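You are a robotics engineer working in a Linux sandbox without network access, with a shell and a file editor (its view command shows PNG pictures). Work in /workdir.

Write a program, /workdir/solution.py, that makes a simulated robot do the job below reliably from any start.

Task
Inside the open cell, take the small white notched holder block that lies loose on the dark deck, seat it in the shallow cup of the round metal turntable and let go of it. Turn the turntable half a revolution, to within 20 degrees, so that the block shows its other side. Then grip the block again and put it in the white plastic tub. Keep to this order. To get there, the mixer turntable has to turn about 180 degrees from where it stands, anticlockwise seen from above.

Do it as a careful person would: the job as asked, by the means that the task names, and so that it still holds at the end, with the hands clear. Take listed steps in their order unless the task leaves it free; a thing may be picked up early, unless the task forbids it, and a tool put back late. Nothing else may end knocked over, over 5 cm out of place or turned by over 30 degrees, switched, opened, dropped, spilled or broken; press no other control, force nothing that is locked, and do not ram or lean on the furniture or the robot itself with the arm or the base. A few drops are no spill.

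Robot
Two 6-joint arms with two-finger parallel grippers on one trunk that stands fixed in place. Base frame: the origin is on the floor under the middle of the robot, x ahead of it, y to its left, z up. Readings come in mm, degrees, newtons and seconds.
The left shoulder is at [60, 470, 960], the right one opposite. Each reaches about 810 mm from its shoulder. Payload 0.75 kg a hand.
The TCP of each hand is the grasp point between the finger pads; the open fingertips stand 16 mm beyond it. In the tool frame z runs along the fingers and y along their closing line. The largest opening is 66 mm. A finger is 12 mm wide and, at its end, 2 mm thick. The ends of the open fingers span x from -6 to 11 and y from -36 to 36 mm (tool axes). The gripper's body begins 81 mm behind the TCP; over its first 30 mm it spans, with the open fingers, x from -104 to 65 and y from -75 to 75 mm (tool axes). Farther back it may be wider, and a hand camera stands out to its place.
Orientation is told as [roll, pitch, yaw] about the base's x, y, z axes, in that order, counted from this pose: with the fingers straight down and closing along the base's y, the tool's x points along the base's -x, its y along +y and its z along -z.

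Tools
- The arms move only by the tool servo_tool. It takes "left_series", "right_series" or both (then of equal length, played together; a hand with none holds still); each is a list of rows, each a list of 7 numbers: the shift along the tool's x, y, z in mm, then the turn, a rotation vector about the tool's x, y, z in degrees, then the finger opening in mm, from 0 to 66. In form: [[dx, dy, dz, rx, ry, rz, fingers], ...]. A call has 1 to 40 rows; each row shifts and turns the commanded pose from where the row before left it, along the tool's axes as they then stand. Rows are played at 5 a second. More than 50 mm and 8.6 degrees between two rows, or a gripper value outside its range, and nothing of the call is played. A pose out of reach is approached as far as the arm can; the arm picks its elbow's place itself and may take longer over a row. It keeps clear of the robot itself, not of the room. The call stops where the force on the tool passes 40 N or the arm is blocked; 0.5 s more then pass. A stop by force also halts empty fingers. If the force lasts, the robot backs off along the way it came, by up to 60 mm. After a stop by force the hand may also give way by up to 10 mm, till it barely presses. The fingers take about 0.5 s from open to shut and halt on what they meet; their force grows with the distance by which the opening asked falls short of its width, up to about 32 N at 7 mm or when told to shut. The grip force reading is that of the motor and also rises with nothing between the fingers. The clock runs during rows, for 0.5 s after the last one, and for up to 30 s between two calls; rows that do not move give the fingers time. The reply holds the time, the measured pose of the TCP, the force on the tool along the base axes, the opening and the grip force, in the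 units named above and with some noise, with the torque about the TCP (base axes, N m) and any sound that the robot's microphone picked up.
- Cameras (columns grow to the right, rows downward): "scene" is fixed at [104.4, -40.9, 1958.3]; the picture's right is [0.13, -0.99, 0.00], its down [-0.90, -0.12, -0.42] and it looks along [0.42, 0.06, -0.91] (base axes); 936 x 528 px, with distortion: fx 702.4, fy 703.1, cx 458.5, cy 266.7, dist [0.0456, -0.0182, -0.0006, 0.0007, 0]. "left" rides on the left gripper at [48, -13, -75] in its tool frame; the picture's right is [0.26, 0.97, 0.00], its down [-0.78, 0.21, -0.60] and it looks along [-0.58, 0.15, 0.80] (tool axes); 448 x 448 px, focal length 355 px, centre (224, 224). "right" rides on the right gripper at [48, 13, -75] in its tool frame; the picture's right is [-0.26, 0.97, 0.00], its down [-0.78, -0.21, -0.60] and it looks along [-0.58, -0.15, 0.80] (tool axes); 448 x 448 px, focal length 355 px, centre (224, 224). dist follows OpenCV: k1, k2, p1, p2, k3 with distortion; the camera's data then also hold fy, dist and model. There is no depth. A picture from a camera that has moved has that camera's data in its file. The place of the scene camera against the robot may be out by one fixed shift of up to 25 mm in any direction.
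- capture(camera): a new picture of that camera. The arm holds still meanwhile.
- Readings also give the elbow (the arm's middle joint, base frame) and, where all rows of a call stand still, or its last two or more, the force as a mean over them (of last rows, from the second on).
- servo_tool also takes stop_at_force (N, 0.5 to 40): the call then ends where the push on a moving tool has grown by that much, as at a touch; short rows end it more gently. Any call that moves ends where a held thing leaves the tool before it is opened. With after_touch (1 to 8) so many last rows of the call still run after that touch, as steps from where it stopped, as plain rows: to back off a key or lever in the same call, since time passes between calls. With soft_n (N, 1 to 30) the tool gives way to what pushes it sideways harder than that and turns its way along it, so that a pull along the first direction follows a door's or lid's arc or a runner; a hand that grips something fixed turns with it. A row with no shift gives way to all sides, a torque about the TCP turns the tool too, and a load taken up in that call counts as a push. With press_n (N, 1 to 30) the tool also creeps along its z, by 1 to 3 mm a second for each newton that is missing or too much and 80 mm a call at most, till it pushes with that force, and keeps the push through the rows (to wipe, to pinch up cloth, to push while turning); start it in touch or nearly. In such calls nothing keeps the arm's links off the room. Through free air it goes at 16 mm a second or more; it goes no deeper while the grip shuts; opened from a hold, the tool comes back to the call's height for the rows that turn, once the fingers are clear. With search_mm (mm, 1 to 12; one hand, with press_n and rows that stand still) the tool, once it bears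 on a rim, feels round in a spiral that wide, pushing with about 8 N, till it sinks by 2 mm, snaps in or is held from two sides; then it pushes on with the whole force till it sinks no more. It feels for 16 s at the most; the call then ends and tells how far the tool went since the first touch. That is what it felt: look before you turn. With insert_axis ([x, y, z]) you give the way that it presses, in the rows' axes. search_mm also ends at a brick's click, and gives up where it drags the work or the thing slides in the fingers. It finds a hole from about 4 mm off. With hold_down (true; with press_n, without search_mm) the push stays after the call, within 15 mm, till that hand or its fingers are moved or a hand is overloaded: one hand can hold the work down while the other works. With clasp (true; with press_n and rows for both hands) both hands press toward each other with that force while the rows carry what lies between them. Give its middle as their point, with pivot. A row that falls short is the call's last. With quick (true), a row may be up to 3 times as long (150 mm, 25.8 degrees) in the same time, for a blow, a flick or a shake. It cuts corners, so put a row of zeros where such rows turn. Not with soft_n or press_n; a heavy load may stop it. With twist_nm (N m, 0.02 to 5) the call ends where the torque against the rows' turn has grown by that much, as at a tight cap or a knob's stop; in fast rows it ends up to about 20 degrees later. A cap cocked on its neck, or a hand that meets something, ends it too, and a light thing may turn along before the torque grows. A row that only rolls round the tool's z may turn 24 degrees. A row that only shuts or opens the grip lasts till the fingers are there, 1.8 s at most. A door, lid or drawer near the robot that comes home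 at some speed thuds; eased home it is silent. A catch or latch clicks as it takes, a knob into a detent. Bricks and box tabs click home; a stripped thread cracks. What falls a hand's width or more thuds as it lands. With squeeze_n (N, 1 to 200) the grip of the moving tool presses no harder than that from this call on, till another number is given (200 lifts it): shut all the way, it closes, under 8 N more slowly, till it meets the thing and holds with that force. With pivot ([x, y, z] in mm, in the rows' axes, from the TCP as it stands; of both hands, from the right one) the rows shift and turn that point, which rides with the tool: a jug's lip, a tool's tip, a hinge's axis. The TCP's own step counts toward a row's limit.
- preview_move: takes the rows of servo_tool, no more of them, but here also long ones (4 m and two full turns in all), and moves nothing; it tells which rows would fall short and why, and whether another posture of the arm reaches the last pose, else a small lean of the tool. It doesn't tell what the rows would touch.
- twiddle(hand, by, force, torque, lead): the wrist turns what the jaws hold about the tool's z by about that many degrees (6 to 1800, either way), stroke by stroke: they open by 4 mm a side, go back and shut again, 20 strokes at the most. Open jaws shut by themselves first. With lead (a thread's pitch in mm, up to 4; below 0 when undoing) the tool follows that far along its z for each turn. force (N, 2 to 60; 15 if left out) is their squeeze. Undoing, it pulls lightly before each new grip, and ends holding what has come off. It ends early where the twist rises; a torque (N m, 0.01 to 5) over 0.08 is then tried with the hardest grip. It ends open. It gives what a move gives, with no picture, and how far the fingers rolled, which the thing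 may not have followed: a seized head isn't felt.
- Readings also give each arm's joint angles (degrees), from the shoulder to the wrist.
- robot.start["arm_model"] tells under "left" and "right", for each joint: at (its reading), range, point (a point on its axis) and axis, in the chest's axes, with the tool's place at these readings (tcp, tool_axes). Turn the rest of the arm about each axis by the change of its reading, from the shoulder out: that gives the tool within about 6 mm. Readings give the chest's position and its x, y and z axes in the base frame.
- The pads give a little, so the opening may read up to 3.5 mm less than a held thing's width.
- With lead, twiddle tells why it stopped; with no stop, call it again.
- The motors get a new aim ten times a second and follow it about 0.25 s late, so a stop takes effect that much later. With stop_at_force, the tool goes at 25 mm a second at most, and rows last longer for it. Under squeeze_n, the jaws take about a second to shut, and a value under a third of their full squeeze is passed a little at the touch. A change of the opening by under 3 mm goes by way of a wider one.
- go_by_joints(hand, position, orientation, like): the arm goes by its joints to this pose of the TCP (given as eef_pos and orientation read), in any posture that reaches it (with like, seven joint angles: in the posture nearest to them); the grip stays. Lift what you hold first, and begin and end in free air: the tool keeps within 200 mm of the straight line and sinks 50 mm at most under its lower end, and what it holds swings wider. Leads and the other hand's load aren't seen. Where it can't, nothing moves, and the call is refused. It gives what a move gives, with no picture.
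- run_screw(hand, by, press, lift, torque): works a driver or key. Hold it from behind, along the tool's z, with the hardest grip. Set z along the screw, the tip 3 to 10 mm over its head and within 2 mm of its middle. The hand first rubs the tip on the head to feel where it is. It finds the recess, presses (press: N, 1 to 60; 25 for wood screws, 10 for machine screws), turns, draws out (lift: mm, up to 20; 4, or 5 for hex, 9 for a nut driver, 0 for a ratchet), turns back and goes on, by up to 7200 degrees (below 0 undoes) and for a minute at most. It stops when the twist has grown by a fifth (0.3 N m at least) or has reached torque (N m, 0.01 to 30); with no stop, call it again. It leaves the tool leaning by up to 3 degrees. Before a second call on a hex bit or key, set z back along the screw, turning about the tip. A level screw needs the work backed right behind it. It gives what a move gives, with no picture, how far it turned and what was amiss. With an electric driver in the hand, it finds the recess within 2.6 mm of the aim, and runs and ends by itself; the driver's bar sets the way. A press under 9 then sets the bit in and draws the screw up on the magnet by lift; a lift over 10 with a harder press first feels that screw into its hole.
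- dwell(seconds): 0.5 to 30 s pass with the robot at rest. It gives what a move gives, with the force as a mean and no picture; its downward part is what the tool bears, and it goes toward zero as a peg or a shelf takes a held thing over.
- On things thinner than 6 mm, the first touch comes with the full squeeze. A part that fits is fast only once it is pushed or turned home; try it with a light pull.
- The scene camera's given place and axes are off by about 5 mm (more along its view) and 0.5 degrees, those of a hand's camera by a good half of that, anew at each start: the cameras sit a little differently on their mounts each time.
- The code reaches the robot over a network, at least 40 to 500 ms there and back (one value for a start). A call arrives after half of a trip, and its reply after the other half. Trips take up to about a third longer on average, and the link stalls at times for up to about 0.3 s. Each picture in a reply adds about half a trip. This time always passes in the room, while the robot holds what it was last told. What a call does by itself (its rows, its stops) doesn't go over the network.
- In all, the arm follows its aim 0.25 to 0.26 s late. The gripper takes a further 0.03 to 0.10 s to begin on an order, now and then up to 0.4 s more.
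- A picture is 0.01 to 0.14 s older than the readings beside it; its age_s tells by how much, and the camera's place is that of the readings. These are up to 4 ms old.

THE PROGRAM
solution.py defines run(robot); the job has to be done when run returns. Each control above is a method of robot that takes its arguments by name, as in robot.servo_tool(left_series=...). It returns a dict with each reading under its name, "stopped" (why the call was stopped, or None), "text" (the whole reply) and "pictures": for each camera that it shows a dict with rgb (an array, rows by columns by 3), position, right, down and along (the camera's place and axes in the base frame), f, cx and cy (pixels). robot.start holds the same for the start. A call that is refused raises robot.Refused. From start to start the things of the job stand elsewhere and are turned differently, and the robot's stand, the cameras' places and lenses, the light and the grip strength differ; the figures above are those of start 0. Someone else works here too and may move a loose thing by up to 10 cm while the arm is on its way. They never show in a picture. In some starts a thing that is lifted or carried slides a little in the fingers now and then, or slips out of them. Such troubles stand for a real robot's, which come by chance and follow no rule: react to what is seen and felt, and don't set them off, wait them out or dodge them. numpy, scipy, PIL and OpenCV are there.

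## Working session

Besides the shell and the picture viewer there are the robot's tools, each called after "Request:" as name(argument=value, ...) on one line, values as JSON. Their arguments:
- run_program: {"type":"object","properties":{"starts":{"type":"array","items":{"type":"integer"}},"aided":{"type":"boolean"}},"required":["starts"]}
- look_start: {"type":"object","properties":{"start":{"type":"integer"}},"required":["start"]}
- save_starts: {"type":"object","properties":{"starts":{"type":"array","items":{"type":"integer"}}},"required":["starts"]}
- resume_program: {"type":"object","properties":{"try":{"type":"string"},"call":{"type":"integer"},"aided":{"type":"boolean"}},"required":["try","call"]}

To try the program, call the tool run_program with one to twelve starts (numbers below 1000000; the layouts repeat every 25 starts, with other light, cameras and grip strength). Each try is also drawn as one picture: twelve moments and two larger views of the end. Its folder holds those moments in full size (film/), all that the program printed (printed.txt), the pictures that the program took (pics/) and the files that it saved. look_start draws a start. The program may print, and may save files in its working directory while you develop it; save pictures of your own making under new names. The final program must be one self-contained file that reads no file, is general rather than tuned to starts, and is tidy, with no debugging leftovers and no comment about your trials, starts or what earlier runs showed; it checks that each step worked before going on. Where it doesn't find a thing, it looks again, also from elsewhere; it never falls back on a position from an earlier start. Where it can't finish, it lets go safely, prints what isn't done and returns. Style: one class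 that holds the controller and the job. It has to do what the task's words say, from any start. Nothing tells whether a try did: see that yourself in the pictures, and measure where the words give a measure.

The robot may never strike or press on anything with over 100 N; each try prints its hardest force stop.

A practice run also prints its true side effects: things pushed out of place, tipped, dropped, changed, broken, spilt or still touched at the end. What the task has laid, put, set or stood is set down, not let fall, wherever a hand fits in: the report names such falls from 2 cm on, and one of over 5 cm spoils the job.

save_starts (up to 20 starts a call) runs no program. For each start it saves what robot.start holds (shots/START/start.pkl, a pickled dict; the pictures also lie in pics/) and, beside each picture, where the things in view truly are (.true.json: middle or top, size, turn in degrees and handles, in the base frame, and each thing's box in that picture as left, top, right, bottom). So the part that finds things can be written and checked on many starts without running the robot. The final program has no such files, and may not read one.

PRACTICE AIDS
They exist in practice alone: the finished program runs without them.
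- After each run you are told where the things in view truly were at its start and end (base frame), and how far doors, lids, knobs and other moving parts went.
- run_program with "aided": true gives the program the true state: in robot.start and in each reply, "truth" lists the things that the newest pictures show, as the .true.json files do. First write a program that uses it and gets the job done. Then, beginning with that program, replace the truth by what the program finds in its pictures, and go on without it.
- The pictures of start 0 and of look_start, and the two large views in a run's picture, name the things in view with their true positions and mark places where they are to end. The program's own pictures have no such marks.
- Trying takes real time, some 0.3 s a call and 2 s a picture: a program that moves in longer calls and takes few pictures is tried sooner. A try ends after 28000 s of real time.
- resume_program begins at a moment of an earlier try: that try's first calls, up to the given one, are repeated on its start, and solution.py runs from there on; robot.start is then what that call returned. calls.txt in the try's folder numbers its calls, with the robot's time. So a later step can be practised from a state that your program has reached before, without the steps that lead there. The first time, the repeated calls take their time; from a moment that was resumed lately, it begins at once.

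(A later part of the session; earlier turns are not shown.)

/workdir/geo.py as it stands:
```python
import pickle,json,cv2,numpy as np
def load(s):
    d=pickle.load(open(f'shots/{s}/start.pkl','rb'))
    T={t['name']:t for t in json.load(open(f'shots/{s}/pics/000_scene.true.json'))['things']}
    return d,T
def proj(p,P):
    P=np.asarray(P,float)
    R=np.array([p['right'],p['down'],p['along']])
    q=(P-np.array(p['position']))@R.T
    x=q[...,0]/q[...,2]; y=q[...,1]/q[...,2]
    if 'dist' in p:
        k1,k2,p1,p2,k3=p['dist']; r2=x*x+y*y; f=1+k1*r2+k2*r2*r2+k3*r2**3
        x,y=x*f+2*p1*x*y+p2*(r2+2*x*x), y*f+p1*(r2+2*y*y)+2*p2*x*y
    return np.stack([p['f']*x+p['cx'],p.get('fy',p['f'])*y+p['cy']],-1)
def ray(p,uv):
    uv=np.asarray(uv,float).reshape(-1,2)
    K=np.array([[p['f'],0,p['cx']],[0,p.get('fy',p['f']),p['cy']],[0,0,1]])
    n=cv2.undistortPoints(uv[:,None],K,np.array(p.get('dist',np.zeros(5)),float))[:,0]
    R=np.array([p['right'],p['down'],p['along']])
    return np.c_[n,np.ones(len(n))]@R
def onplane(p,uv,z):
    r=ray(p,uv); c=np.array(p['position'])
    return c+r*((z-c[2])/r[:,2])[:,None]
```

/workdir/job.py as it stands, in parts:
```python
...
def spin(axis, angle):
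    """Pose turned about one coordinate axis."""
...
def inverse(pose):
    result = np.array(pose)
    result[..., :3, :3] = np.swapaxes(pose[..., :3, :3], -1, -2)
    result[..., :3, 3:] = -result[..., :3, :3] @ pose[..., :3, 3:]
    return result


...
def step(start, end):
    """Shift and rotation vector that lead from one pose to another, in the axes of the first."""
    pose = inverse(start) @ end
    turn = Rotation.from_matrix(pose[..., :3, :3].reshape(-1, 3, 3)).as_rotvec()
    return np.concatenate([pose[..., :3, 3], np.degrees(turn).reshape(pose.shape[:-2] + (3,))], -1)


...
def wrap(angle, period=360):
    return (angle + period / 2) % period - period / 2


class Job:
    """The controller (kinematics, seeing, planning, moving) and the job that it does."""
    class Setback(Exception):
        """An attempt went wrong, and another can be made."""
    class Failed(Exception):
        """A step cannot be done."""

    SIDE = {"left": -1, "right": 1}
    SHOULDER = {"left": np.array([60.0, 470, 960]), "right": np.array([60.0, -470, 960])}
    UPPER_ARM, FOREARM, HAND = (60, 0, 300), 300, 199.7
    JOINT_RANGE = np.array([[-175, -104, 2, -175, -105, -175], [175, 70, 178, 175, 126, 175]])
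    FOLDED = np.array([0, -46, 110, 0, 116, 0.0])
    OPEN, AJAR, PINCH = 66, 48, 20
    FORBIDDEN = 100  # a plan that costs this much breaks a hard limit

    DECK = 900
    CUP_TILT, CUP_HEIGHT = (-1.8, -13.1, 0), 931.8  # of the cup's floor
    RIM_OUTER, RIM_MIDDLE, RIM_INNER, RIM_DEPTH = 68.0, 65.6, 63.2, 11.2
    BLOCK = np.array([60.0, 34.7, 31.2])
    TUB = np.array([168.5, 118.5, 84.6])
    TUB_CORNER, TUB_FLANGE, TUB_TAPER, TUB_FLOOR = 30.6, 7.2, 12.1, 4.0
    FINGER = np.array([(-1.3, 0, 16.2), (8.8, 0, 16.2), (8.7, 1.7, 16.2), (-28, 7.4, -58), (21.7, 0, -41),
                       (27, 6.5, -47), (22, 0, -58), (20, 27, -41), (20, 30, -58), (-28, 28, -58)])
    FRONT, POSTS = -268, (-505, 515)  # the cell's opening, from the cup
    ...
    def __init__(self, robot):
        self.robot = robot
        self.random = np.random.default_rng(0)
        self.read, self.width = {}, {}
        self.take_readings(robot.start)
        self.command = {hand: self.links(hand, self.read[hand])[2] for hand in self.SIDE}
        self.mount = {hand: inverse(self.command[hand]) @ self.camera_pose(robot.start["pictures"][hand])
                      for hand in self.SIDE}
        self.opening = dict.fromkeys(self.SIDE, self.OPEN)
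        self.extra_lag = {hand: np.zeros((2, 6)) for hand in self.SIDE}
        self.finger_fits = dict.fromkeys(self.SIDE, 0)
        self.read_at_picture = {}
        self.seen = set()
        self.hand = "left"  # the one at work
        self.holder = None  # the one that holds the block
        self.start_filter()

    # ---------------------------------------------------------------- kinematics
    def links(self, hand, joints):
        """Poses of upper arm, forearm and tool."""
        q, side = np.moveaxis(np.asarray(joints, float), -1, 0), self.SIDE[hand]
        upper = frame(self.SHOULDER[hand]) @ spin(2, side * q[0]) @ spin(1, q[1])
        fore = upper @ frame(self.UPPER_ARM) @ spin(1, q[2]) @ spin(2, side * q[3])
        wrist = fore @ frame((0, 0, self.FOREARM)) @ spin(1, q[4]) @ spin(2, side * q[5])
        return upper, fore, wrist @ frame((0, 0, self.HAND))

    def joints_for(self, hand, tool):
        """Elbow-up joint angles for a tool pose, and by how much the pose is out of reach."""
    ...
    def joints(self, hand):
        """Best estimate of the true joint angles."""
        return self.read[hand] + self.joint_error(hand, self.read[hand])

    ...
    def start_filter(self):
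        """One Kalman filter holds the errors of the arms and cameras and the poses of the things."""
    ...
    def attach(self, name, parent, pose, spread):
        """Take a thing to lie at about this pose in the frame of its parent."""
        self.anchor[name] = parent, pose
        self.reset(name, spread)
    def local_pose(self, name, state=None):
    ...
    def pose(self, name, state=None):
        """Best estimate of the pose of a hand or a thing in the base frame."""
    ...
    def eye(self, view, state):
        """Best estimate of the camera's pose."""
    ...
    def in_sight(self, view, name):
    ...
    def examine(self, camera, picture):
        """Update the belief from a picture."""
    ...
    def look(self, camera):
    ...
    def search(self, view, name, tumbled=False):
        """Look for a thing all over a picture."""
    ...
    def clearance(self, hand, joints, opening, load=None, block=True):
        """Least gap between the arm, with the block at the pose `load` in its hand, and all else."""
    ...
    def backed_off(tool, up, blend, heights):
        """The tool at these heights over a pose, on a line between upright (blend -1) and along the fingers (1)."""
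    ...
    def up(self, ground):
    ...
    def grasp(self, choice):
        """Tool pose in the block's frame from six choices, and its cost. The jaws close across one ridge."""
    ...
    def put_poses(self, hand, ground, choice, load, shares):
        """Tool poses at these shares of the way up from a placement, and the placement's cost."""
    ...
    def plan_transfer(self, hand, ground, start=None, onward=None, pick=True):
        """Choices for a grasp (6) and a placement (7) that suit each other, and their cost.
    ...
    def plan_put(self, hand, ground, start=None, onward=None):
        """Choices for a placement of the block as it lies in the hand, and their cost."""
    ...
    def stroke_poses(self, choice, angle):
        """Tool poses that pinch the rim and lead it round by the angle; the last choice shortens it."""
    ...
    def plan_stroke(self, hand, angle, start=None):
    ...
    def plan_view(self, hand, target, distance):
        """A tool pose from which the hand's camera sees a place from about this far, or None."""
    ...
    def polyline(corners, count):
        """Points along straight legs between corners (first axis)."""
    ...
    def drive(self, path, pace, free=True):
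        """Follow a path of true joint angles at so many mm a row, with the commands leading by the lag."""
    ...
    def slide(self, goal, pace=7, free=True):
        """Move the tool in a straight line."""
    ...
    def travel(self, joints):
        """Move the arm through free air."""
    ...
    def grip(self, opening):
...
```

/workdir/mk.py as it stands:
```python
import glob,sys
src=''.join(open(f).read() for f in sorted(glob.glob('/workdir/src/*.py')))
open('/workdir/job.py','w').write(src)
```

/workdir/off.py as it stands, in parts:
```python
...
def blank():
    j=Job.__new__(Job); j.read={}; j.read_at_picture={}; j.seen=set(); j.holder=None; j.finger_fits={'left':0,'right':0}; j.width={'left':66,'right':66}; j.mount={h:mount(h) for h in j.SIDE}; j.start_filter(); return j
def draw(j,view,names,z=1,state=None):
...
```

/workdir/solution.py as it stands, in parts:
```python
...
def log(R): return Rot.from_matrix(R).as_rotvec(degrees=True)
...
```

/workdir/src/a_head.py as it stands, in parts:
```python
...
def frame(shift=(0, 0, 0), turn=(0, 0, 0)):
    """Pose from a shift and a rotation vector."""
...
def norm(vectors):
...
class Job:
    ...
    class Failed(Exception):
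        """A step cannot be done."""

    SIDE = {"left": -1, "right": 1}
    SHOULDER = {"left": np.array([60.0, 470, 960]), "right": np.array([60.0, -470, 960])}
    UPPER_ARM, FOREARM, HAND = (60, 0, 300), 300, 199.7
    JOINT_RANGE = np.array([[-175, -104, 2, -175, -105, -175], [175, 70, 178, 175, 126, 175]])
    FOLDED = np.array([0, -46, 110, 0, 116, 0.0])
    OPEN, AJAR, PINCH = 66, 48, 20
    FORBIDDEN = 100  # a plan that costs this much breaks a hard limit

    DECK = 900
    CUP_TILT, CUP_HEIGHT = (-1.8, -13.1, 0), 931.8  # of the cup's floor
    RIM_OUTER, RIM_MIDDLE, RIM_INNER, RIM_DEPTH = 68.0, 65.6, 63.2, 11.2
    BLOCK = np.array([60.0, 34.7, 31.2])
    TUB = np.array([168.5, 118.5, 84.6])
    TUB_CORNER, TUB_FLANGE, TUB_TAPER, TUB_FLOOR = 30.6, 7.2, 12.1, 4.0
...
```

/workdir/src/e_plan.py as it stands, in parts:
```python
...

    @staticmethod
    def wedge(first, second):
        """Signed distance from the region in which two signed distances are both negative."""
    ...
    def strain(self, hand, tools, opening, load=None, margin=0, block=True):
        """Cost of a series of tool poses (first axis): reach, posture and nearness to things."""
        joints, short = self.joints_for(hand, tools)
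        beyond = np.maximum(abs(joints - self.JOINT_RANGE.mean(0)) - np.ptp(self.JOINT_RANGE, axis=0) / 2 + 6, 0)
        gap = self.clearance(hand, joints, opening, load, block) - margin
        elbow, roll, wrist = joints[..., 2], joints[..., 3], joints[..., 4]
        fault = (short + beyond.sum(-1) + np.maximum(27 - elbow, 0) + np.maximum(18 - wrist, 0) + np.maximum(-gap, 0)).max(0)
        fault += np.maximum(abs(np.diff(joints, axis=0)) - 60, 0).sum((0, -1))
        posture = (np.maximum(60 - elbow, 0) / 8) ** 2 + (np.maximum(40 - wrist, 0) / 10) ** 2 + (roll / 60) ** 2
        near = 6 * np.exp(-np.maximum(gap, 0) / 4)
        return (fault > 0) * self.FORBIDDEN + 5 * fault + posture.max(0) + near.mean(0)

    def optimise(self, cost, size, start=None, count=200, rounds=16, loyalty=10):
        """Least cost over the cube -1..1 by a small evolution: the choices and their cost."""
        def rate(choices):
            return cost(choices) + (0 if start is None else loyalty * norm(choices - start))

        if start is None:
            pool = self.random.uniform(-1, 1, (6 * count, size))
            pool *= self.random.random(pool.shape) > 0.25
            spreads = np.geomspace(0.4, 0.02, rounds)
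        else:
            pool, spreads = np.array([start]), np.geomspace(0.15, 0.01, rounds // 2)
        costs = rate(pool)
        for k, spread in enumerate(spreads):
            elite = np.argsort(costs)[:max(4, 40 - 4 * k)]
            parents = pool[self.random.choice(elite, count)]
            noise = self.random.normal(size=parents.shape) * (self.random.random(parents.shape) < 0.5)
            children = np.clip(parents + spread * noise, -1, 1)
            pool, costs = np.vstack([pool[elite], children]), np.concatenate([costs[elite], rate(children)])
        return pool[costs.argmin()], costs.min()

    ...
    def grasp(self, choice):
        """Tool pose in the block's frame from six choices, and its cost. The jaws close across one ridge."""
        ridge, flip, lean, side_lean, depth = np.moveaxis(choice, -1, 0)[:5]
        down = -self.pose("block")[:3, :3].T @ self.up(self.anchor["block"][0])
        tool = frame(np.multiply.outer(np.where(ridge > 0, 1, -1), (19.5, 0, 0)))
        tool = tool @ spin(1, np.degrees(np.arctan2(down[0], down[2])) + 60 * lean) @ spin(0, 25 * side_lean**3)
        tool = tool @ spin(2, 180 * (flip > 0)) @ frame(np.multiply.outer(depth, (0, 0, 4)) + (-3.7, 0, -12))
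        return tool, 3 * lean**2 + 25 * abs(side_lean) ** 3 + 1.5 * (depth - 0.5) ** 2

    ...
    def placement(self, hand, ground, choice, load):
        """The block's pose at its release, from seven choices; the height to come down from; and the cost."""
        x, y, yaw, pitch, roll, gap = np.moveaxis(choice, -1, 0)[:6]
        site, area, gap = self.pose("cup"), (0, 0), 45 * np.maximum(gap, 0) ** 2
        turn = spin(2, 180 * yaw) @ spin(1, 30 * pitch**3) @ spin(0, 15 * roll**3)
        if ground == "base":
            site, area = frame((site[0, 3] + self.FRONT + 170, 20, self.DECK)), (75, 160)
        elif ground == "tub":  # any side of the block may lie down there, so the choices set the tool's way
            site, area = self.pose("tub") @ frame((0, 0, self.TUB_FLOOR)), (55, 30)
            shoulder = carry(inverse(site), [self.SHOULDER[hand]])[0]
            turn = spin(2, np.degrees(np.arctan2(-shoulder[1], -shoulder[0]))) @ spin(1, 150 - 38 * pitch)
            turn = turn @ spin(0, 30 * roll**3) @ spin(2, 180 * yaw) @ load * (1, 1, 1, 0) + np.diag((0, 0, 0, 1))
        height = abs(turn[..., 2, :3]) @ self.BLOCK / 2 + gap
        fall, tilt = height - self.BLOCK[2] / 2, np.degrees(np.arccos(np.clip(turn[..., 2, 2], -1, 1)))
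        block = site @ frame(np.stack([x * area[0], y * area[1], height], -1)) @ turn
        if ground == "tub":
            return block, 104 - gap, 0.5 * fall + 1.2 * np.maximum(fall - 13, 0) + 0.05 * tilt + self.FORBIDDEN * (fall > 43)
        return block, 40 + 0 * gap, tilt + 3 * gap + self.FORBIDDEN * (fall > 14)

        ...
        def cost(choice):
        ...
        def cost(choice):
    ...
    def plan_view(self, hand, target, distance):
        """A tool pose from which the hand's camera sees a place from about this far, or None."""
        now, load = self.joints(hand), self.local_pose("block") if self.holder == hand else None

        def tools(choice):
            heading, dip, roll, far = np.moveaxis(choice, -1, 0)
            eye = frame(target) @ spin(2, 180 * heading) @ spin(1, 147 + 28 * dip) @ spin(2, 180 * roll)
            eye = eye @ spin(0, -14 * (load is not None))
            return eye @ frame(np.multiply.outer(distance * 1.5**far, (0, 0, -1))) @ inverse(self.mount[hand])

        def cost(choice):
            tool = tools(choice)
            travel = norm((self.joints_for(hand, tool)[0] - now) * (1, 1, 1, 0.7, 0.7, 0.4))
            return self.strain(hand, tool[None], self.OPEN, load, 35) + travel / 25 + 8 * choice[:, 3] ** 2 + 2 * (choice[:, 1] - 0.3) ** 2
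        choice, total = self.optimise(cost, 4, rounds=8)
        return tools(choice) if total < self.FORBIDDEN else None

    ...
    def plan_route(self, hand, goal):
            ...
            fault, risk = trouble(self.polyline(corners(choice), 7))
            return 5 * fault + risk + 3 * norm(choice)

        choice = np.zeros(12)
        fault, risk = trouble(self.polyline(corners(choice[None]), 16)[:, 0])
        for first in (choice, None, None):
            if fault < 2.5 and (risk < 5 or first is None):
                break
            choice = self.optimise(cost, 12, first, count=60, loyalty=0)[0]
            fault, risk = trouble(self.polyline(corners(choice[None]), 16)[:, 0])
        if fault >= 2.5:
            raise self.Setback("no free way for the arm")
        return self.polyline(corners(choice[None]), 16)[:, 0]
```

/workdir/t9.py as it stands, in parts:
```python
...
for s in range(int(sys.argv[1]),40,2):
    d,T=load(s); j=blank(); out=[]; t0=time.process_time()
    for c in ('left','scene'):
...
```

```bash
cd /workdir && python3 - <<'EOF'
s=open('src/e_plan.py').read()
a=s.index('    def optimise('); b=s.index('    @staticmethod\n    def backed_off')
s=s[:a]+'''    def optimise(self, cost, size, start=None, loyalty=10):
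        """Least cost over the cube -1..1, or near a start, by differential evolution: the choices and their cost."""
        def rate(choices):
            return cost(choices) + (0 if start is None else loyalty * norm(choices - start))

        random, count = self.random, 64
        if start is None:
            pool = random.uniform(-1, 1, (1000, size)) * (random.random((1000, size)) > 0.25)
        else:
            pool = np.clip(start + np.linspace(0, 0.2, count)[:, None] * random.normal(size=(count, size)), -1, 1)
        costs = rate(pool)
        pool, costs = pool[np.argsort(costs)[:count]], np.sort(costs)[:count]
        for _ in range(size * (6 if start is None else 2)):
            leaders = pool[np.argsort(costs)[random.integers(count // 6, size=count)]]
            pull = leaders - pool + random.permutation(pool) - random.permutation(pool)
            trial = pool + pull * random.uniform(0.3, 0.9, (count, 1)) * (random.random(pool.shape) < 0.85)
            trial = np.clip(trial, -1, 1)
            trial_costs = rate(trial)
            pool, costs = np.where((trial_costs < costs)[:, None], trial, pool), np.minimum(trial_costs, costs)
        return pool[costs.argmin()], costs.min()

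'''+s[b:]
s=s.replace('self.optimise(cost, 12, first, count=60, loyalty=0)','self.optimise(cost, 12, first, loyalty=0)').replace('self.optimise(cost, 4, rounds=8)','self.optimise(cost, 4)')
s=s.replace('''(0, 0), 45 * np.maximum(gap, 0) ** 2''','''(0, 0), np.maximum(gap + 0.6, 0) * (50 if ground == "tub" else 4)''')
s=s.replace('''0.5 * fall + 1.2 * np.maximum(fall - 13, 0) + 0.05 * tilt + self.FORBIDDEN * (fall > 43)''','''0.5 * fall + np.maximum(fall - 13, 0) + 0.05 * tilt + 50 * (fall > 43)''')
s=s.replace("frame(np.multiply.outer(depth, (0, 0, 4)) + (-3.7, 0, -12))","frame(np.multiply.outer(depth, (0, 0, 5.5)) + (-3.7, 0, -13.5))").replace("1.5 * (depth - 0.5) ** 2","1.5 * (depth - 0.6) ** 2")
s=s.replace("(fault > 0) * self.FORBIDDEN + 5 * fault","(fault > 0) * 2 * self.FORBIDDEN + 5 * fault")
open('src/e_plan.py','w').write(s)
h=open('src/a_head.py').read().replace('66, 48, 20','66, 45, 20'); open('src/a_head.py','w').write(h)
EOF
python3 mk.py; (python3 tp.py 0 > v/tp0.txt & python3 tp.py 1 > v/tp1.txt; wait; cat v/tp0.txt v/tp1.txt | sort -n)
```

```text
0 cup 2 | stroke 4 | L 125 lean 25/-0 q4 45 fall 46 tilt 90 | R 9 lean 1/-0 q4 57 fall 9 tilt 19 | relay 8 [420. -78.] 12s
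1 cup 3 | stroke 3 | L 20 lean 6/-0 q4 52 fall 18 tilt 53 | R 19 lean 53/-0 q4 53 fall 15 tilt 90 | relay 8 [438. 127.] 11s
2 cup 2 | stroke 3 | L 257 lean -20/-0 q4 46 fall 8 tilt 52 | R 19 lean 57/0 q4 60 fall 15 tilt 87 | relay 12 [420. 134.] 10s
3 cup 2 | stroke 3 | L 11 lean 10/0 q4 67 fall 12 tilt 26 5s
4 cup 2 | stroke 3 | L 24 lean 22/-0 q4 59 fall 20 tilt 67 | R 17 lean 7/0 q4 50 fall 15 tilt 33 | relay 3 [370. -69.] 9s
5 cup 2 | stroke 3 | L 16 lean 5/0 q4 63 fall 16 tilt 43 | R 6 lean -5/-0 q4 56 fall 5 tilt 19 | relay 42 [420. 126.] 10s
6 cup 2 | stroke 3 | L 23 lean -24/0 q4 52 fall 18 tilt 60 | R 6 lean -9/-0 q4 57 fall 5 tilt 14 | relay 264 [426. -52.] 9s
7 cup 2 | stroke 3 | L 25 lean -23/0 q4 43 fall 18 tilt 73 | R 6 lean -3/-0 q4 61 fall 6 tilt 22 | relay 3 [370. -65.] 7s
8 cup 2 | stroke 3 | L 36 lean -24/-0 q4 47 fall 24 tilt 70 | R 1 lean 7/0 q4 78 fall 0 tilt 0 | relay 12 [370. -15.] 7s
9 cup 2 | stroke 4 | L 32 lean -25/0 q4 41 fall 20 tilt 74 | R 4 lean -7/-0 q4 64 fall 4 tilt 13 | relay 18 [420. -19.] 8s
10 cup 3 | stroke 5 | L 635 lean -39/0 q4 11 fall 15 tilt 30 | R 18 lean -53/-0 q4 60 fall 15 tilt 90 | relay 9 [470. 112.] 8s
11 cup 3 | stroke 3 | L 62 lean -25/-0 q4 40 fall 38 tilt 83 | R 14 lean 5/-0 q4 58 fall 12 tilt 23 | relay 7 [420. -98.] 9s
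12 cup 4 | stroke 4 | L 122 lean -30/-0 q4 39 fall 45 tilt 93 | R 36 lean 30/0 q4 38 fall 22 tilt 79 | relay 3 [420.  55.] 11s
13 cup 2 | stroke 3 | L 286 lean -32/0 q4 31 fall 16 tilt 36 | R 125 lean 37/-0 q4 59 fall 49 tilt 99 | relay 2 [422.  95.] 8s
14 cup 3 | stroke 4 | L 153 lean 36/-13 q4 34 fall 52 tilt 103 | R 3 lean -9/-0 q4 70 fall 2 tilt 6 | relay 6 [420. -80.] 11s
15 cup 2 | stroke 3 | L 22 lean 46/0 q4 52 fall 16 tilt 84 | R 5 lean 8/0 q4 64 fall 3 tilt 6 | relay 20 [370.  32.] 9s
16 cup 2 | stroke 3 | L 12 lean -3/0 q4 51 fall 11 tilt 22 6s
17 cup 4 | stroke 4 | L 168 lean -27/2 q4 40 fall 72 tilt 89 | R 20 lean -52/-0 q4 51 fall 14 tilt 90 | relay 7 [443. 125.] 11s
18 cup 3 | stroke 5 | L 261 lean 33/0 q4 43 fall 12 tilt 25 | R 5 lean 7/0 q4 70 fall 5 tilt 16 | relay 16 [470. -96.] 11s
19 cup 2 | stroke 3 | L 25 lean -24/0 q4 54 fall 18 tilt 63 | R 24 lean -45/0 q4 49 fall 18 tilt 90 | relay 3 [434. 125.] 11s
20 cup 2 | stroke 3 | L 27 lean -23/0 q4 46 fall 18 tilt 66 | R 6 lean 10/0 q4 66 fall 4 tilt 17 | relay 22 [420.  33.] 10s
21 cup 2 | stroke 3 | L 12 lean 2/0 q4 53 fall 13 tilt 25 6s
22 cup 2 | stroke 3 | L 35 lean -40/-1 q4 48 fall 23 tilt 82 | R 17 lean -58/0 q4 70 fall 14 tilt 90 | relay 12 [424. 133.] 9s
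23 cup 6 | stroke 18 | L 661 lean 44/-0 q4 11 fall 16 tilt 28 | R 39 lean 42/-0 q4 40 fall 23 tilt 88 | relay 8 [520.  16.] 9s
24 cup 2 | stroke 3 | L 18 lean -5/-0 q4 56 fall 18 tilt 51 | R 7 lean -5/-0 q4 54 fall 6 tilt 21 | relay 25 [420.  28.] 10s
```

```bash
cd /workdir && cat > src/g_job.py <<'EOF'
    # ---------------------------------------------------------------- the job

    def sees(self, camera, name, tumbled=False):
        view = self.look(camera)
        return name in view.found or self.search(view, name, tumbled)

    def view_from_near(self, place, distance):
        tool = self.plan_view(self.hand, place, distance)
        if tool is not None:
            self.travel(self.joints_for(self.hand, tool)[0])

    def locate(self, name, tumbled=False):
        """See a thing with the hand's camera: where it was last, else where a look round shows it."""
        for y in (60, -130, 250, 60, -130, 250, -300, 420):
            if name in self.seen:
                self.view_from_near(self.pose(name)[:3, 3], 330 if name == "tub" else 240)
                if self.sees(self.hand, name, tumbled):
                    return
                self.seen.discard(name)
            if not self.sees("scene", name, tumbled):
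                self.view_from_near((self.random.uniform(470, 580), y, self.DECK), 380)
                self.sees(self.hand, name, tumbled)
        raise self.Failed(f"the {name} was not found")

    def survey(self):
        for camera in ("left", "scene"):
            view = self.examine(camera, self.robot.start["pictures"][camera])
            for name in ("cup", "block", "tub"):
                if name not in self.seen and (name == "cup" or "cup" in self.seen):
                    self.search(view, name)
        for name in ("cup", "tub"):
            self.locate(name)

    def approach(self, name, goal, stages, replan):
        """Lead the hand down to a thing, correcting by sight; goal(share) is the pose at a share of the way up."""
        for share in stages:
            for _ in range(5):
                if share == 1:
                    self.travel(self.joints_for(self.hand, goal(1))[0])
                else:
                    self.way_out = goal(1)
                    self.slide(goal(share))
                view = self.look(self.hand)
                if name not in view.found and self.in_sight(view, name) and (share == 1 or name == "block"):
                    raise self.Setback(f"the {name} is not where it was")
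                if share == 1:
                    replan()
                miss = step(self.pose(self.hand), goal(share))
                if norm(miss[:3]) < 2.5 + 4 * share and norm(miss[3:]) < 3:
                    break
                if share < 1 and norm(miss[:3]) > 18:
                    raise self.Setback(f"the {name} has moved")
            else:
                if norm(miss[:3]) > 5 + 4 * share:
                    raise self.Setback(f"the hand does not settle at the {name}")

    def withdraw(self):
        """Leave a narrow place the way the hand came in."""
        goal, self.way_out = self.way_out, None
        if goal is not None:
            self.slide(goal)

    def refine(self, plan, planner):
        """Adapt a plan to what has been seen since; make a new one if it no longer suits."""
        plan.choice, cost = planner(plan.choice)
        if cost > plan.cost + 15:
            plan.choice, cost = min((plan.choice, cost), planner(None), key=lambda result: result[1])
            plan.cost = cost
        if cost >= self.FORBIDDEN:
            raise self.Setback("the plan no longer suits")

    def pick(self, plan):
        hand, ground = self.hand, self.anchor["block"][0]

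        def goal(share):
            tool = self.pose("block") @ self.grasp(plan.choice[:6])[0]
            return self.backed_off(tool, self.up(ground), plan.choice[5], 70 * share)

        self.grip(self.OPEN)
        self.approach("block", goal, (1, 0.45, 0), lambda: self.refine(
            plan, lambda start: self.plan_transfer(hand, plan.ground, start, plan.onward)))
        self.grip(0)
        if not self.BLOCK[1] - 7 < self.width[hand] < self.BLOCK[1] + 3:
            raise self.Setback("the fingers have not closed on the block")
        self.holder = hand
        self.attach("block", hand, self.squared(inverse(self.pose(hand)) @ self.pose("block")), (2.5, 0.5, 2.5, 2, 5, 2))
        self.look(hand)
        self.withdraw()
        plan.choice = plan.choice[6:]

    @staticmethod
    def squared(load):
        """A pose of the block in the hand as the shut jaws leave it: in their middle and square to them."""
        load = load.copy()
        load[1, 3] = 0
        turn = np.cross(load[:3, 1], (0, np.sign(load[1, 1]), 0))
        load[:3, :3] = frame(turn=np.degrees(turn))[:3, :3] @ load[:3, :3]
        return load

    def put(self, plan):
        hand, ground = self.hand, plan.ground

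        def goal(share):
            return self.put_poses(hand, ground, plan.choice, self.local_pose("block"), share)[0]

        def replan():
            self.refine(plan, lambda start: self.plan_put(hand, ground, start, plan.onward))

        self.look(hand)
        replan()
        self.approach("tub" if ground == "tub" else "cup", goal, (1, 0.3), replan)
        self.slide(goal(0), 4, free=False)
        block = inverse(self.pose(ground)) @ self.pose("block")
        self.grip(self.AJAR)
        self.holder = None
        self.attach("block", ground, self.at_rest(block, ground), (4, 4, 0.5, 0.4, 0.4, 5))
        self.withdraw()
        self.grip(self.OPEN)

    def at_rest(self, block, ground):
        """The upright pose on the ground below a pose of the block."""
        floor = {"base": self.DECK, "cup": 0, "tub": self.TUB_FLOOR}[ground]
        yaw = np.degrees(np.arctan2(-block[0, 1], block[1, 1]))
        return frame((block[0, 3], block[1, 3], floor + self.BLOCK[2] / 2), (0, 0, yaw))

    def plan_carry(self, goal):
        """The best way to take the block to a goal: with one hand, or by way of the deck to the right hand."""
        plans = []
        for hand in self.SIDE:
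            if max(norm(self.pose(name)[:3, 3] - self.SHOULDER[hand]) for name in ("block", goal)) < 860:
                choice, cost = self.plan_transfer(hand, goal)
                plans.append(SimpleNamespace(hand=hand, ground=goal, choice=choice, cost=cost, onward=None, total=cost))
        if goal == "tub" and min([plan.total for plan in plans], default=np.inf) > self.RELAY:
            choice, later = self.plan_transfer("right", goal, pick=False)
            onward = self.grasp(choice[:6])[0]
            choice, cost = self.plan_transfer("left", "base", onward=onward)
            plans.append(SimpleNamespace(hand="left", ground="base", choice=choice, cost=cost, onward=onward,
                                         total=later + self.RELAY + max(cost - 30, 0)))
        plan = min(plans, key=lambda plan: plan.total, default=None)
        if plan is None or plan.total >= self.FORBIDDEN:
            raise self.Setback(f"no hand can take the block to the {goal}")
        return plan

    def use(self, hand):
        """Park the working hand and bring the other one to the opening of the cell."""
        if hand == self.hand:
            return
        self.park()
        self.hand = hand
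        self.grip(self.OPEN)
        if self.clearance(hand, self.joints(hand), self.OPEN) < 10:
            self.slide(frame((-110, 0, 0)) @ self.pose(hand), 12)
        for heading in (self.joints(hand)[0], 55):
            self.drive(self.polyline(np.array([self.joints(hand), self.FOLDED + heading * np.eye(6)[0]]), 16), 20)

    def park(self):
        self.travel(self.FOLDED + (15 if self.hand == "left" else 55) * np.eye(6)[0])

    def lies_in(self, goal):
        """Whether the block is believed to stand in the cup or to lie in the tub."""
        block = inverse(self.pose(goal)) @ self.pose("block")
        if goal == "cup":
            return self.anchor["block"][0] == "cup" and norm(block[:2, 3]) < 28 and block[2, 2] > 0.98
        return self.anchor["block"][0] == "tub" and (abs(block[:2, 3]) < self.TUB[:2] / 2).all()

    def recover(self, setback):
        print(f"Trying again: {setback}")
        if not self.holder:
            self.grip(max(self.AJAR, self.opening[self.hand]))
        try:
            self.withdraw()
        except self.Setback as further:
            print(f"Trying again: {further}")

    def deliver(self, goal):
        """Take the block to the cup or the tub, and begin anew after each setback."""
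        plan, tumbled = None, False
        for _ in range(12):
            try:
                if not self.holder:
                    self.grip(self.OPEN)
                    self.locate("block", tumbled)
                    if self.lies_in(goal):
                        return
                    plan = self.plan_carry(goal)
                    if plan.hand != self.hand:
                        self.use(plan.hand)
                        self.locate(goal)
                        continue
                    self.pick(plan)
                    tumbled = True
                elif not self.sees(self.hand, plan.ground if plan.ground != "base" else "cup"):
                    self.locate(goal)
                self.put(plan)
                if plan.ground == "tub":
                    return
            except self.Setback as setback:
                self.recover(setback)
        raise self.Failed(f"the block did not get into the {goal}")

    def stroke(self, angle):
        """Pinch the turntable's rim and lead it round by up to this angle. Returns the angle led."""
        hand = self.hand
        plan = SimpleNamespace(**dict(zip(("choice", "cost"), self.plan_stroke(hand, angle))))
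        if plan.cost >= self.FORBIDDEN:
            raise self.Setback("no grip on the rim is in reach")

        def goal(share):
            return frame(45 * share * self.up("cup")) @ self.stroke_poses(plan.choice, angle)[0][0]

        self.grip(self.PINCH)
        self.approach("cup", goal, (1, 0.35, 0), lambda: self.refine(plan, lambda start: self.plan_stroke(hand, angle, start)))
        self.grip(0)
        if not 0.7 < self.width[hand] < 9:
            raise self.Setback("the fingers have not closed on the rim")
        tools, done = self.stroke_poses(plan.choice, angle)
        try:
            self.drive(self.joints_for(hand, tools)[0], 6, free=False)
        finally:
            self.way_out = frame(45 * self.up("cup")) @ self.pose(hand)
        self.grip(self.PINCH)
        self.withdraw()
        return done

    def block_yaw(self):
        block = self.local_pose("block")
        return np.degrees(np.arctan2(block[1, 0], block[0, 0]))

    def turn_table(self):
        """Turn in strokes of a quarter turn at most, so that the block's angle tells how far it has gone."""
        turned, yaw = 0, self.block_yaw()
        for _ in range(10):
            rest = 180 - turned
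            if abs(rest) < 7:
                return
            led = 0
            try:
                led = self.stroke(rest / np.ceil(abs(rest) / 100))
            except self.Setback as setback:
                self.recover(setback)
            self.attach("block", "cup", spin(2, led) @ self.local_pose("block"), (4, 4, 0.5, 0.4, 0.4, 10))
            self.grip(self.OPEN)
            self.locate("block")
            turned += led / 2 + wrap(self.block_yaw() - yaw - led / 2, 180)
            yaw = self.block_yaw()
            print(f"The turntable has turned by {turned:.0f} degrees.")
        if abs(180 - turned) > 18:
            raise self.Failed(f"the turntable has turned by {turned:.0f} degrees only")

    def run(self):
        self.survey()
        self.deliver("cup")
        self.turn_table()
        self.deliver("tub")
        self.park()
        print("Done.")


def run(robot):
    Job(robot).run()
EOF
python3 - <<'EOF'
h=open('/workdir/src/a_head.py').read()
h=h.replace('''    FORBIDDEN = 100  # a plan that costs this much breaks a hard limit
''','''    FORBIDDEN = 100  # a plan that costs this much breaks a hard limit
    RELAY = 13  # the cost of passing the block on to the other hand
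''').replace('''        self.start_filter()
''','''        self.way_out = None  # where the hand goes back to from a narrow place
        self.start_filter()
''')
open('/workdir/src/a_head.py','w').write(h)
EOF
cat > dev_tail.py <<'EOF'


# ======== development wrapper ========
import pickle, time, traceback, builtins, sys
class Rec:
    def __init__(s, robot):
        s.r = robot; s.start = robot.start; s.Refused = robot.Refused; s.log = [("start", {}, robot.start)]; s.t = 0
    def __getattr__(s, name):
        def call(**kw):
            r = getattr(s.r, name)(**kw); s.log.append((name, kw, r)); s.t = r.get("t", s.t); return r
        return call
def instrument(job, out, draw=None):
    np.set_printoptions(linewidth=220, suppress=True, precision=1)
    def say(*a): out.write("%5.0f #%d " % (job.robot.t, len(job.robot.log) - 1) + " ".join(map(str, a)) + "\n"); out.flush()
    job.say = say; job.lags = []
    def around(name, before=None, after=None):
        f = getattr(job, name)
        def g(*a, **k):
            if before: before(*a, **k)
            t0 = time.process_time(); r = f(*a, **k)
            if after: after(r, time.process_time() - t0, *a, **k)
            return r
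        setattr(job, name, g)
    fits = {}
    def P(n):
        p = job.local_pose(n); return "%s@%s %s yaw %.0f tilt %.0f" % (n, job.anchor[n][0], p[:3, 3], np.degrees(np.arctan2(p[1, 0], p[0, 0])), np.degrees(np.arccos(np.clip(p[2, 2], -1, 1))))
    around("accept", lambda v, n, f: fits.__setitem__(n, f))
    def F(n): return "%s %.2f/%.1f/%.0f" % (n, fits[n].share, fits[n].shown, fits[n].surprise)
    def looked(v, t, c, p):
        say("  look", c, "|", " ".join(F(n) for n in sorted(v.found)), "|", P("block") if "block" in v.found else "", "missed", [n for n in sorted(job.seen - v.found) if job.in_sight(v, n)])
        if draw: draw(v)
    around("examine", None, looked)
    def searched(r, t, v, n, *a):
        say("  search", n, a, (F(n) + " " + P(n)) if r else "NONE", "%.0fs" % t)
        if draw and r: draw(v)
    around("search", None, searched)
    def driven(r, t, path, pace, free=True):
        h = job.hand; last = job.robot.log[-1][2]
        say("  drive", h[0], pace, "q", job.joints(h).round(), "dq", job.joints(h) - path[-1], "d", job.pose(h)[:3, 3] - job.links(h, path[-1])[2][:3, 3], "at", job.pose(h)[:3, 3].round(), "F", np.round(last[h + "_wrist_force"]), "w", job.width[h])
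    around("drive", None, driven)
    around("play", None, lambda r, t, c: r and say("  STOP", r[:200]))
    around("grip", None, lambda r, t, o: say("  grip", o, job.width[job.hand], job.robot.log[-1][2].get(job.hand + "_grasp_force")))
    for n in ("plan_transfer", "plan_put", "plan_stroke"):
        around(n, None, lambda r, t, *a, n=n, **k: say("  " + n, a[:2], "cost %.1f" % r[1], np.round(r[0] * 100).astype(int), "%.0fs" % t))
    for n in ("locate", "pick", "put", "stroke", "deliver", "use", "park", "recover"):
        around(n, lambda *a, n=n, **k: say(n.upper(), *[x for x in a if not isinstance(x, SimpleNamespace)], *[(x.hand, x.ground, round(x.total)) for x in a if isinstance(x, SimpleNamespace)]))
def run(robot):
    rec = Rec(robot); job = Job(rec); instrument(job, open("log.txt", "w"))
    try: job.run()
    except Exception: print(traceback.format_exc()[-700:])
    finally: pickle.dump(rec.log, open("log.pkl", "wb"))
    print("t=%.0f calls=%d cpu=%.0f" % (rec.t, len(rec.log), time.process_time()))
EOF
cat > mk.py <<'EOF'
import glob,sys
src=''.join(open(f).read() for f in sorted(glob.glob('/workdir/src/*.py')))
open('/workdir/job.py','w').write(src)
open('/workdir/dev.py','w').write(src+open('/workdir/dev_tail.py').read())
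if 'dev' in sys.argv: open('/workdir/solution.py','w').write(open('/workdir/dev.py').read())
if 'final' in sys.argv: open('/workdir/solution.py','w').write(src)
EOF
python3 mk.py dev; sed -i 's/j.read={};/j.read={h:j.FOLDED*1.0 for h in j.SIDE};/' off.py; sed -i "s/d,T=load(s); j=blank();/d,T=load(s); j=Job(SimpleNamespace(start=d));/" t9.py; (python3 t9.py 0 > v/a.txt & python3 t9.py 1 > v/b.txt; wait; cat v/a.txt v/b.txt | sort -n | sed 's/.*| S//' | awk '{print NR-1, $0}' | cut -c1-100)
```

```text
0  c(-15,-1,0) 0.90/1.0 block:- t(-15,-1,-0) 0.94/1.0 12.3s
1  c(-11,2,0) 0.91/0.9 b(-11,2,-0) 0.96/0.8 t(-12,2,-0) 0.93/1.0 11.2s
2  c(0,-1,0) 0.93/1.0 b(-0,-1,-0) 0.93/0.9 t(0,-3,-0) 0.83/0.5 12.4s
3  c(3,1,0) 0.89/0.8 b(2,1,0) 0.97/1.0 t(4,-0,1) 0.83/0.5 12.8s
4  c(-3,-6,0) 0.92/0.6 b(-2,-3,-9) 0.70/0.7 t(-4,-6,-0) 0.96/1.0 12.6s
5  c(3,-15,0) 0.88/0.8 block:- t(4,-16,0) 0.98/0.8 11.7s
6  c(-5,4,0) 0.82/1.0 b(-6,3,1) 0.96/1.0 t(-4,6,-0) 0.71/1.0 13.5s
7  c(-19,-6,0) 0.89/1.0 b(-20,-6,0) 0.87/1.0 t(-20,-7,-0) 0.77/0.8 11.8s
8  c(3,6,0) 0.84/0.8 b(1,6,-0) 0.92/1.0 t(1,6,0) 0.90/1.0 13.8s
9  c(-13,-4,0) 0.95/0.9 b(-14,-6,1) 0.88/1.0 t(-11,-7,0) 0.93/0.5 13.6s
10  c(-2,1,0) 0.90/1.0 b(-3,1,-0) 0.93/1.0 t(-3,1,0) 0.83/1.0 12.5s
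11  c(-2,-2,0) 0.89/1.0 b(-4,-3,0) 0.99/1.0 t(-2,-3,1) 0.79/0.8 24.8s
12  c(5,12,0) 0.76/0.8 block:- t(5,12,-0) 0.99/1.0 21.7s
13  c(-4,6,0) 0.95/0.9 b(-7,2,2) 0.63/0.8 t(-6,6,-1) 0.96/1.0 13.5s
14  c(1,-2,0) 0.86/0.8 b(-1,-3,-1) 0.97/1.0 t(1,-3,-0) 0.98/1.0 23.8s
15  c(-2,6,0) 0.94/0.7 b(-3,6,0) 1.00/1.0 t(-3,6,-0) 0.90/1.0 14.2s
16  c(-15,-10,0) 0.97/0.4 b(-16,-10,0) 1.00/0.7 t(-15,-10,-0) 0.96/1.0 13.5s
17  c(4,6,0) 0.90/1.0 b(3,7,0) 0.83/1.0 t(2,6,-1) 0.89/1.0 13.9s
18  c(5,4,0) 0.86/1.0 b(3,3,0) 0.96/1.0 t(7,4,1) 0.69/1.0 12.9s
19  c(-3,-1,0) 0.94/1.0 b(-4,-1,-0) 1.00/1.0 t(-3,-2,-0) 0.93/1.0 11.6s
20  c(-4,3,0) 0.91/1.0 b(-5,2,0) 0.87/1.0 t(-3,1,1) 0.84/1.0 11.3s
21  c(-2,10,0) 0.90/0.8 b(-3,9,-1) 0.99/1.0 t(-1,10,0) 0.90/1.0 12.3s
22  c(-5,-5,0) 0.93/0.7 b(-5,-4,0) 0.95/1.0 t(-7,-5,0) 0.87/0.9 11.6s
23  c(3,7,0) 0.84/0.8 b(4,8,-0) 0.91/1.0 t(1,6,0) 0.85/0.7 11.8s
24  c(1,8,0) 0.91/1.0 b(-1,7,0) 0.82/1.0 t(3,6,0) 0.91/1.0 10.7s
25  c(-16,-5,0) 0.67/0.6 b(-17,-6,-0) 0.89/1.0 t(-15,-7,0) 0.93/1.0 11.6s
26  c(-9,1,0) 0.89/1.0 b(-10,1,0) 0.98/1.0 tub:- 13.3s
27  c(-1,1,0) 0.89/1.0 b(-2,1,-0) 0.88/1.0 t(-4,0,-0) 0.87/1.0 11.3s
28  c(2,2,0) 0.69/0.5 b(1,1,0) 1.00/0.6 t(1,1,1) 0.76/0.6 13.3s
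29  c(1,1,0) 0.74/0.6 b(-1,-1,-0) 0.84/0.9 tub:- 12.8s
30  c(10,3,0) 0.91/1.0 b(9,5,-1) 0.90/1.0 t(6,3,-1) 0.80/1.0 12.3s
31  c(-6,1,0) 0.91/0.7 b(-8,1,0) 0.89/0.6 tub:- 10.9s
32  c(-13,-6,0) 0.89/1.0 b(-15,-8,1) 0.82/1.0 tub:- 12.8s
33  c(7,4,0) 0.85/0.7 b(6,4,-1) 0.96/1.0 t(4,3,-0) 0.96/0.5 11.9s
34  c(-9,-8,0) 0.91/1.0 b(-10,-9,0) 0.89/1.0 t(-9,-10,0) 0.88/1.0 10.8s
35  c(-3,2,0) 0.90/1.0 b(-4,2,-1) 0.89/1.0 t(-3,2,0) 0.93/1.0 12.8s
36  c(-4,-3,0) 0.90/1.0 b(-4,-4,0) 0.96/1.0 t(-4,-3,0) 0.97/1.0 22.0s
37  c(7,9,0) 0.76/1.0 b(6,8,0) 0.81/1.0 t(6,9,0) 0.99/1.0 14.0s
38  c(-5,3,0) 0.89/1.0 b(-6,3,1) 1.00/0.4 t(-5,3,-0) 0.97/1.0 10.6s
39  c(3,0,0) 0.82/1.0 b(3,0,-0) 0.98/1.0 t(2,-0,-0) 0.96/1.0 13.4s
```

```bash
cd /workdir && ls src && python3 mk.py dev && wc -l solution.py job.py && python3 -c "import ast;ast.parse(open('solution.py').read())"
```

```text
a_head.py
b_kin.py
c_shape.py
d_see.py
e_plan.py
f_move.py
g_job.py
  1203 solution.py
  1151 job.py
  2354 total
```

Request:
run_program(starts=[3])

```text
start 3: the program ran to its end; ended at 327 s after 129 calls; force stops 0; side effects: none; picture: runs/007_start3/film.png
truly, at the start (base frame, mm): large syringe holder middle [433.0, 266.0, 916.0], turned 75.0 degrees; mixer cup top [542.0, 184.0, 936.0], turned -90.0 degrees; mixer turntable middle [543.0, 184.0, 934.0], turned to -0.0 degrees (shut 0.0, open 360.0); plastic tub middle [450.0, -14.0, 944.0], turned 42.0 degrees; folded wipe middle [462.0, -659.0, 1087.0], its own corners [[424.0, -609.0, 1085.0], [422.0, -611.0, 1086.0], [422.0, -613.0, 1086.0], [425.0, -611.0, 1087.0]], 27% lying open; bottle holder middle [495.0, -662.0, 1270.0], turned -90.0 degrees; loading door middle [314.0, -836.0, 1422.0], turned to 0.0 degrees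 (shut 0.0, open 100.0); loading door lock middle [329.0, -353.0, 1294.0], turned to 90.0 degrees (shut 0.0, open 90.0); loading door handle middle [297.0, -352.0, 1370.0], turned to 0.0 degrees (shut 0.0, open 90.0)
truly, at the end (base frame, mm): large syringe holder middle [461.0, -15.0, 920.0], turned -51.0 degrees; mixer cup top [542.0, 184.0, 936.0], turned 91.0 degrees; mixer turntable middle [543.0, 184.0, 934.0], turned to 181.3 degrees (shut 0.0, open 360.0); plastic tub middle [450.0, -14.0, 944.0], turned 42.0 degrees; folded wipe middle [462.0, -659.0, 1087.0], its own corners [[424.0, -609.0, 1085.0], [422.0, -611.0, 1086.0], [422.0, -613.0, 1086.0], [425.0, -611.0, 1087.0]], 27% lying open; bottle holder middle [495.0, -662.0, 1270.0], turned -90.0 degrees; loading door middle [314.0, -836.0, 1422.0], turned to 0.0 degrees (shut 0.0, open 100.0); loading door lock middle [329.0, -353.0, 1294.0], turned to 90.0 degrees (shut 0.0, open 90.0); loading door handle middle [297.0, -352.0, 1370.0], turned to 0.0 degrees (shut 0.0, open 90.0)
truly, parts that move: mixer turntable turns from 0 (shut) to 360 (open) degrees: -0 at the start, -0.8 to 181.3 on the way, 181.3 at the end; loading door turns from 0 (shut) to 100 (open) degrees: 0 at the start, 0 to 0 on the way, 0 at the end; loading door lock turns from 0 (shut) to 90 (open) degrees: 90 at the start, 90 to 90 on the way, 90 at the end; loading door handle turns from 0 (shut) to 90 (open) degrees: 0 at the start, 0 to 0 on the way, 0 at the end
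Trying again: the block is not where it was
The turntable has turned by 90 degrees.
The turntable has turned by 183 degrees.
Trying again: the tub is not where it was
Trying again: the tub is not where it was
Trying again: the tub is not where it was
Trying again: the tub is not where it was
Trying again: the tub is not where it was
Trying again: the tub is not where it was
Trying again: the tub is not where it was
Done.
t=327 calls=130 cpu=82
```

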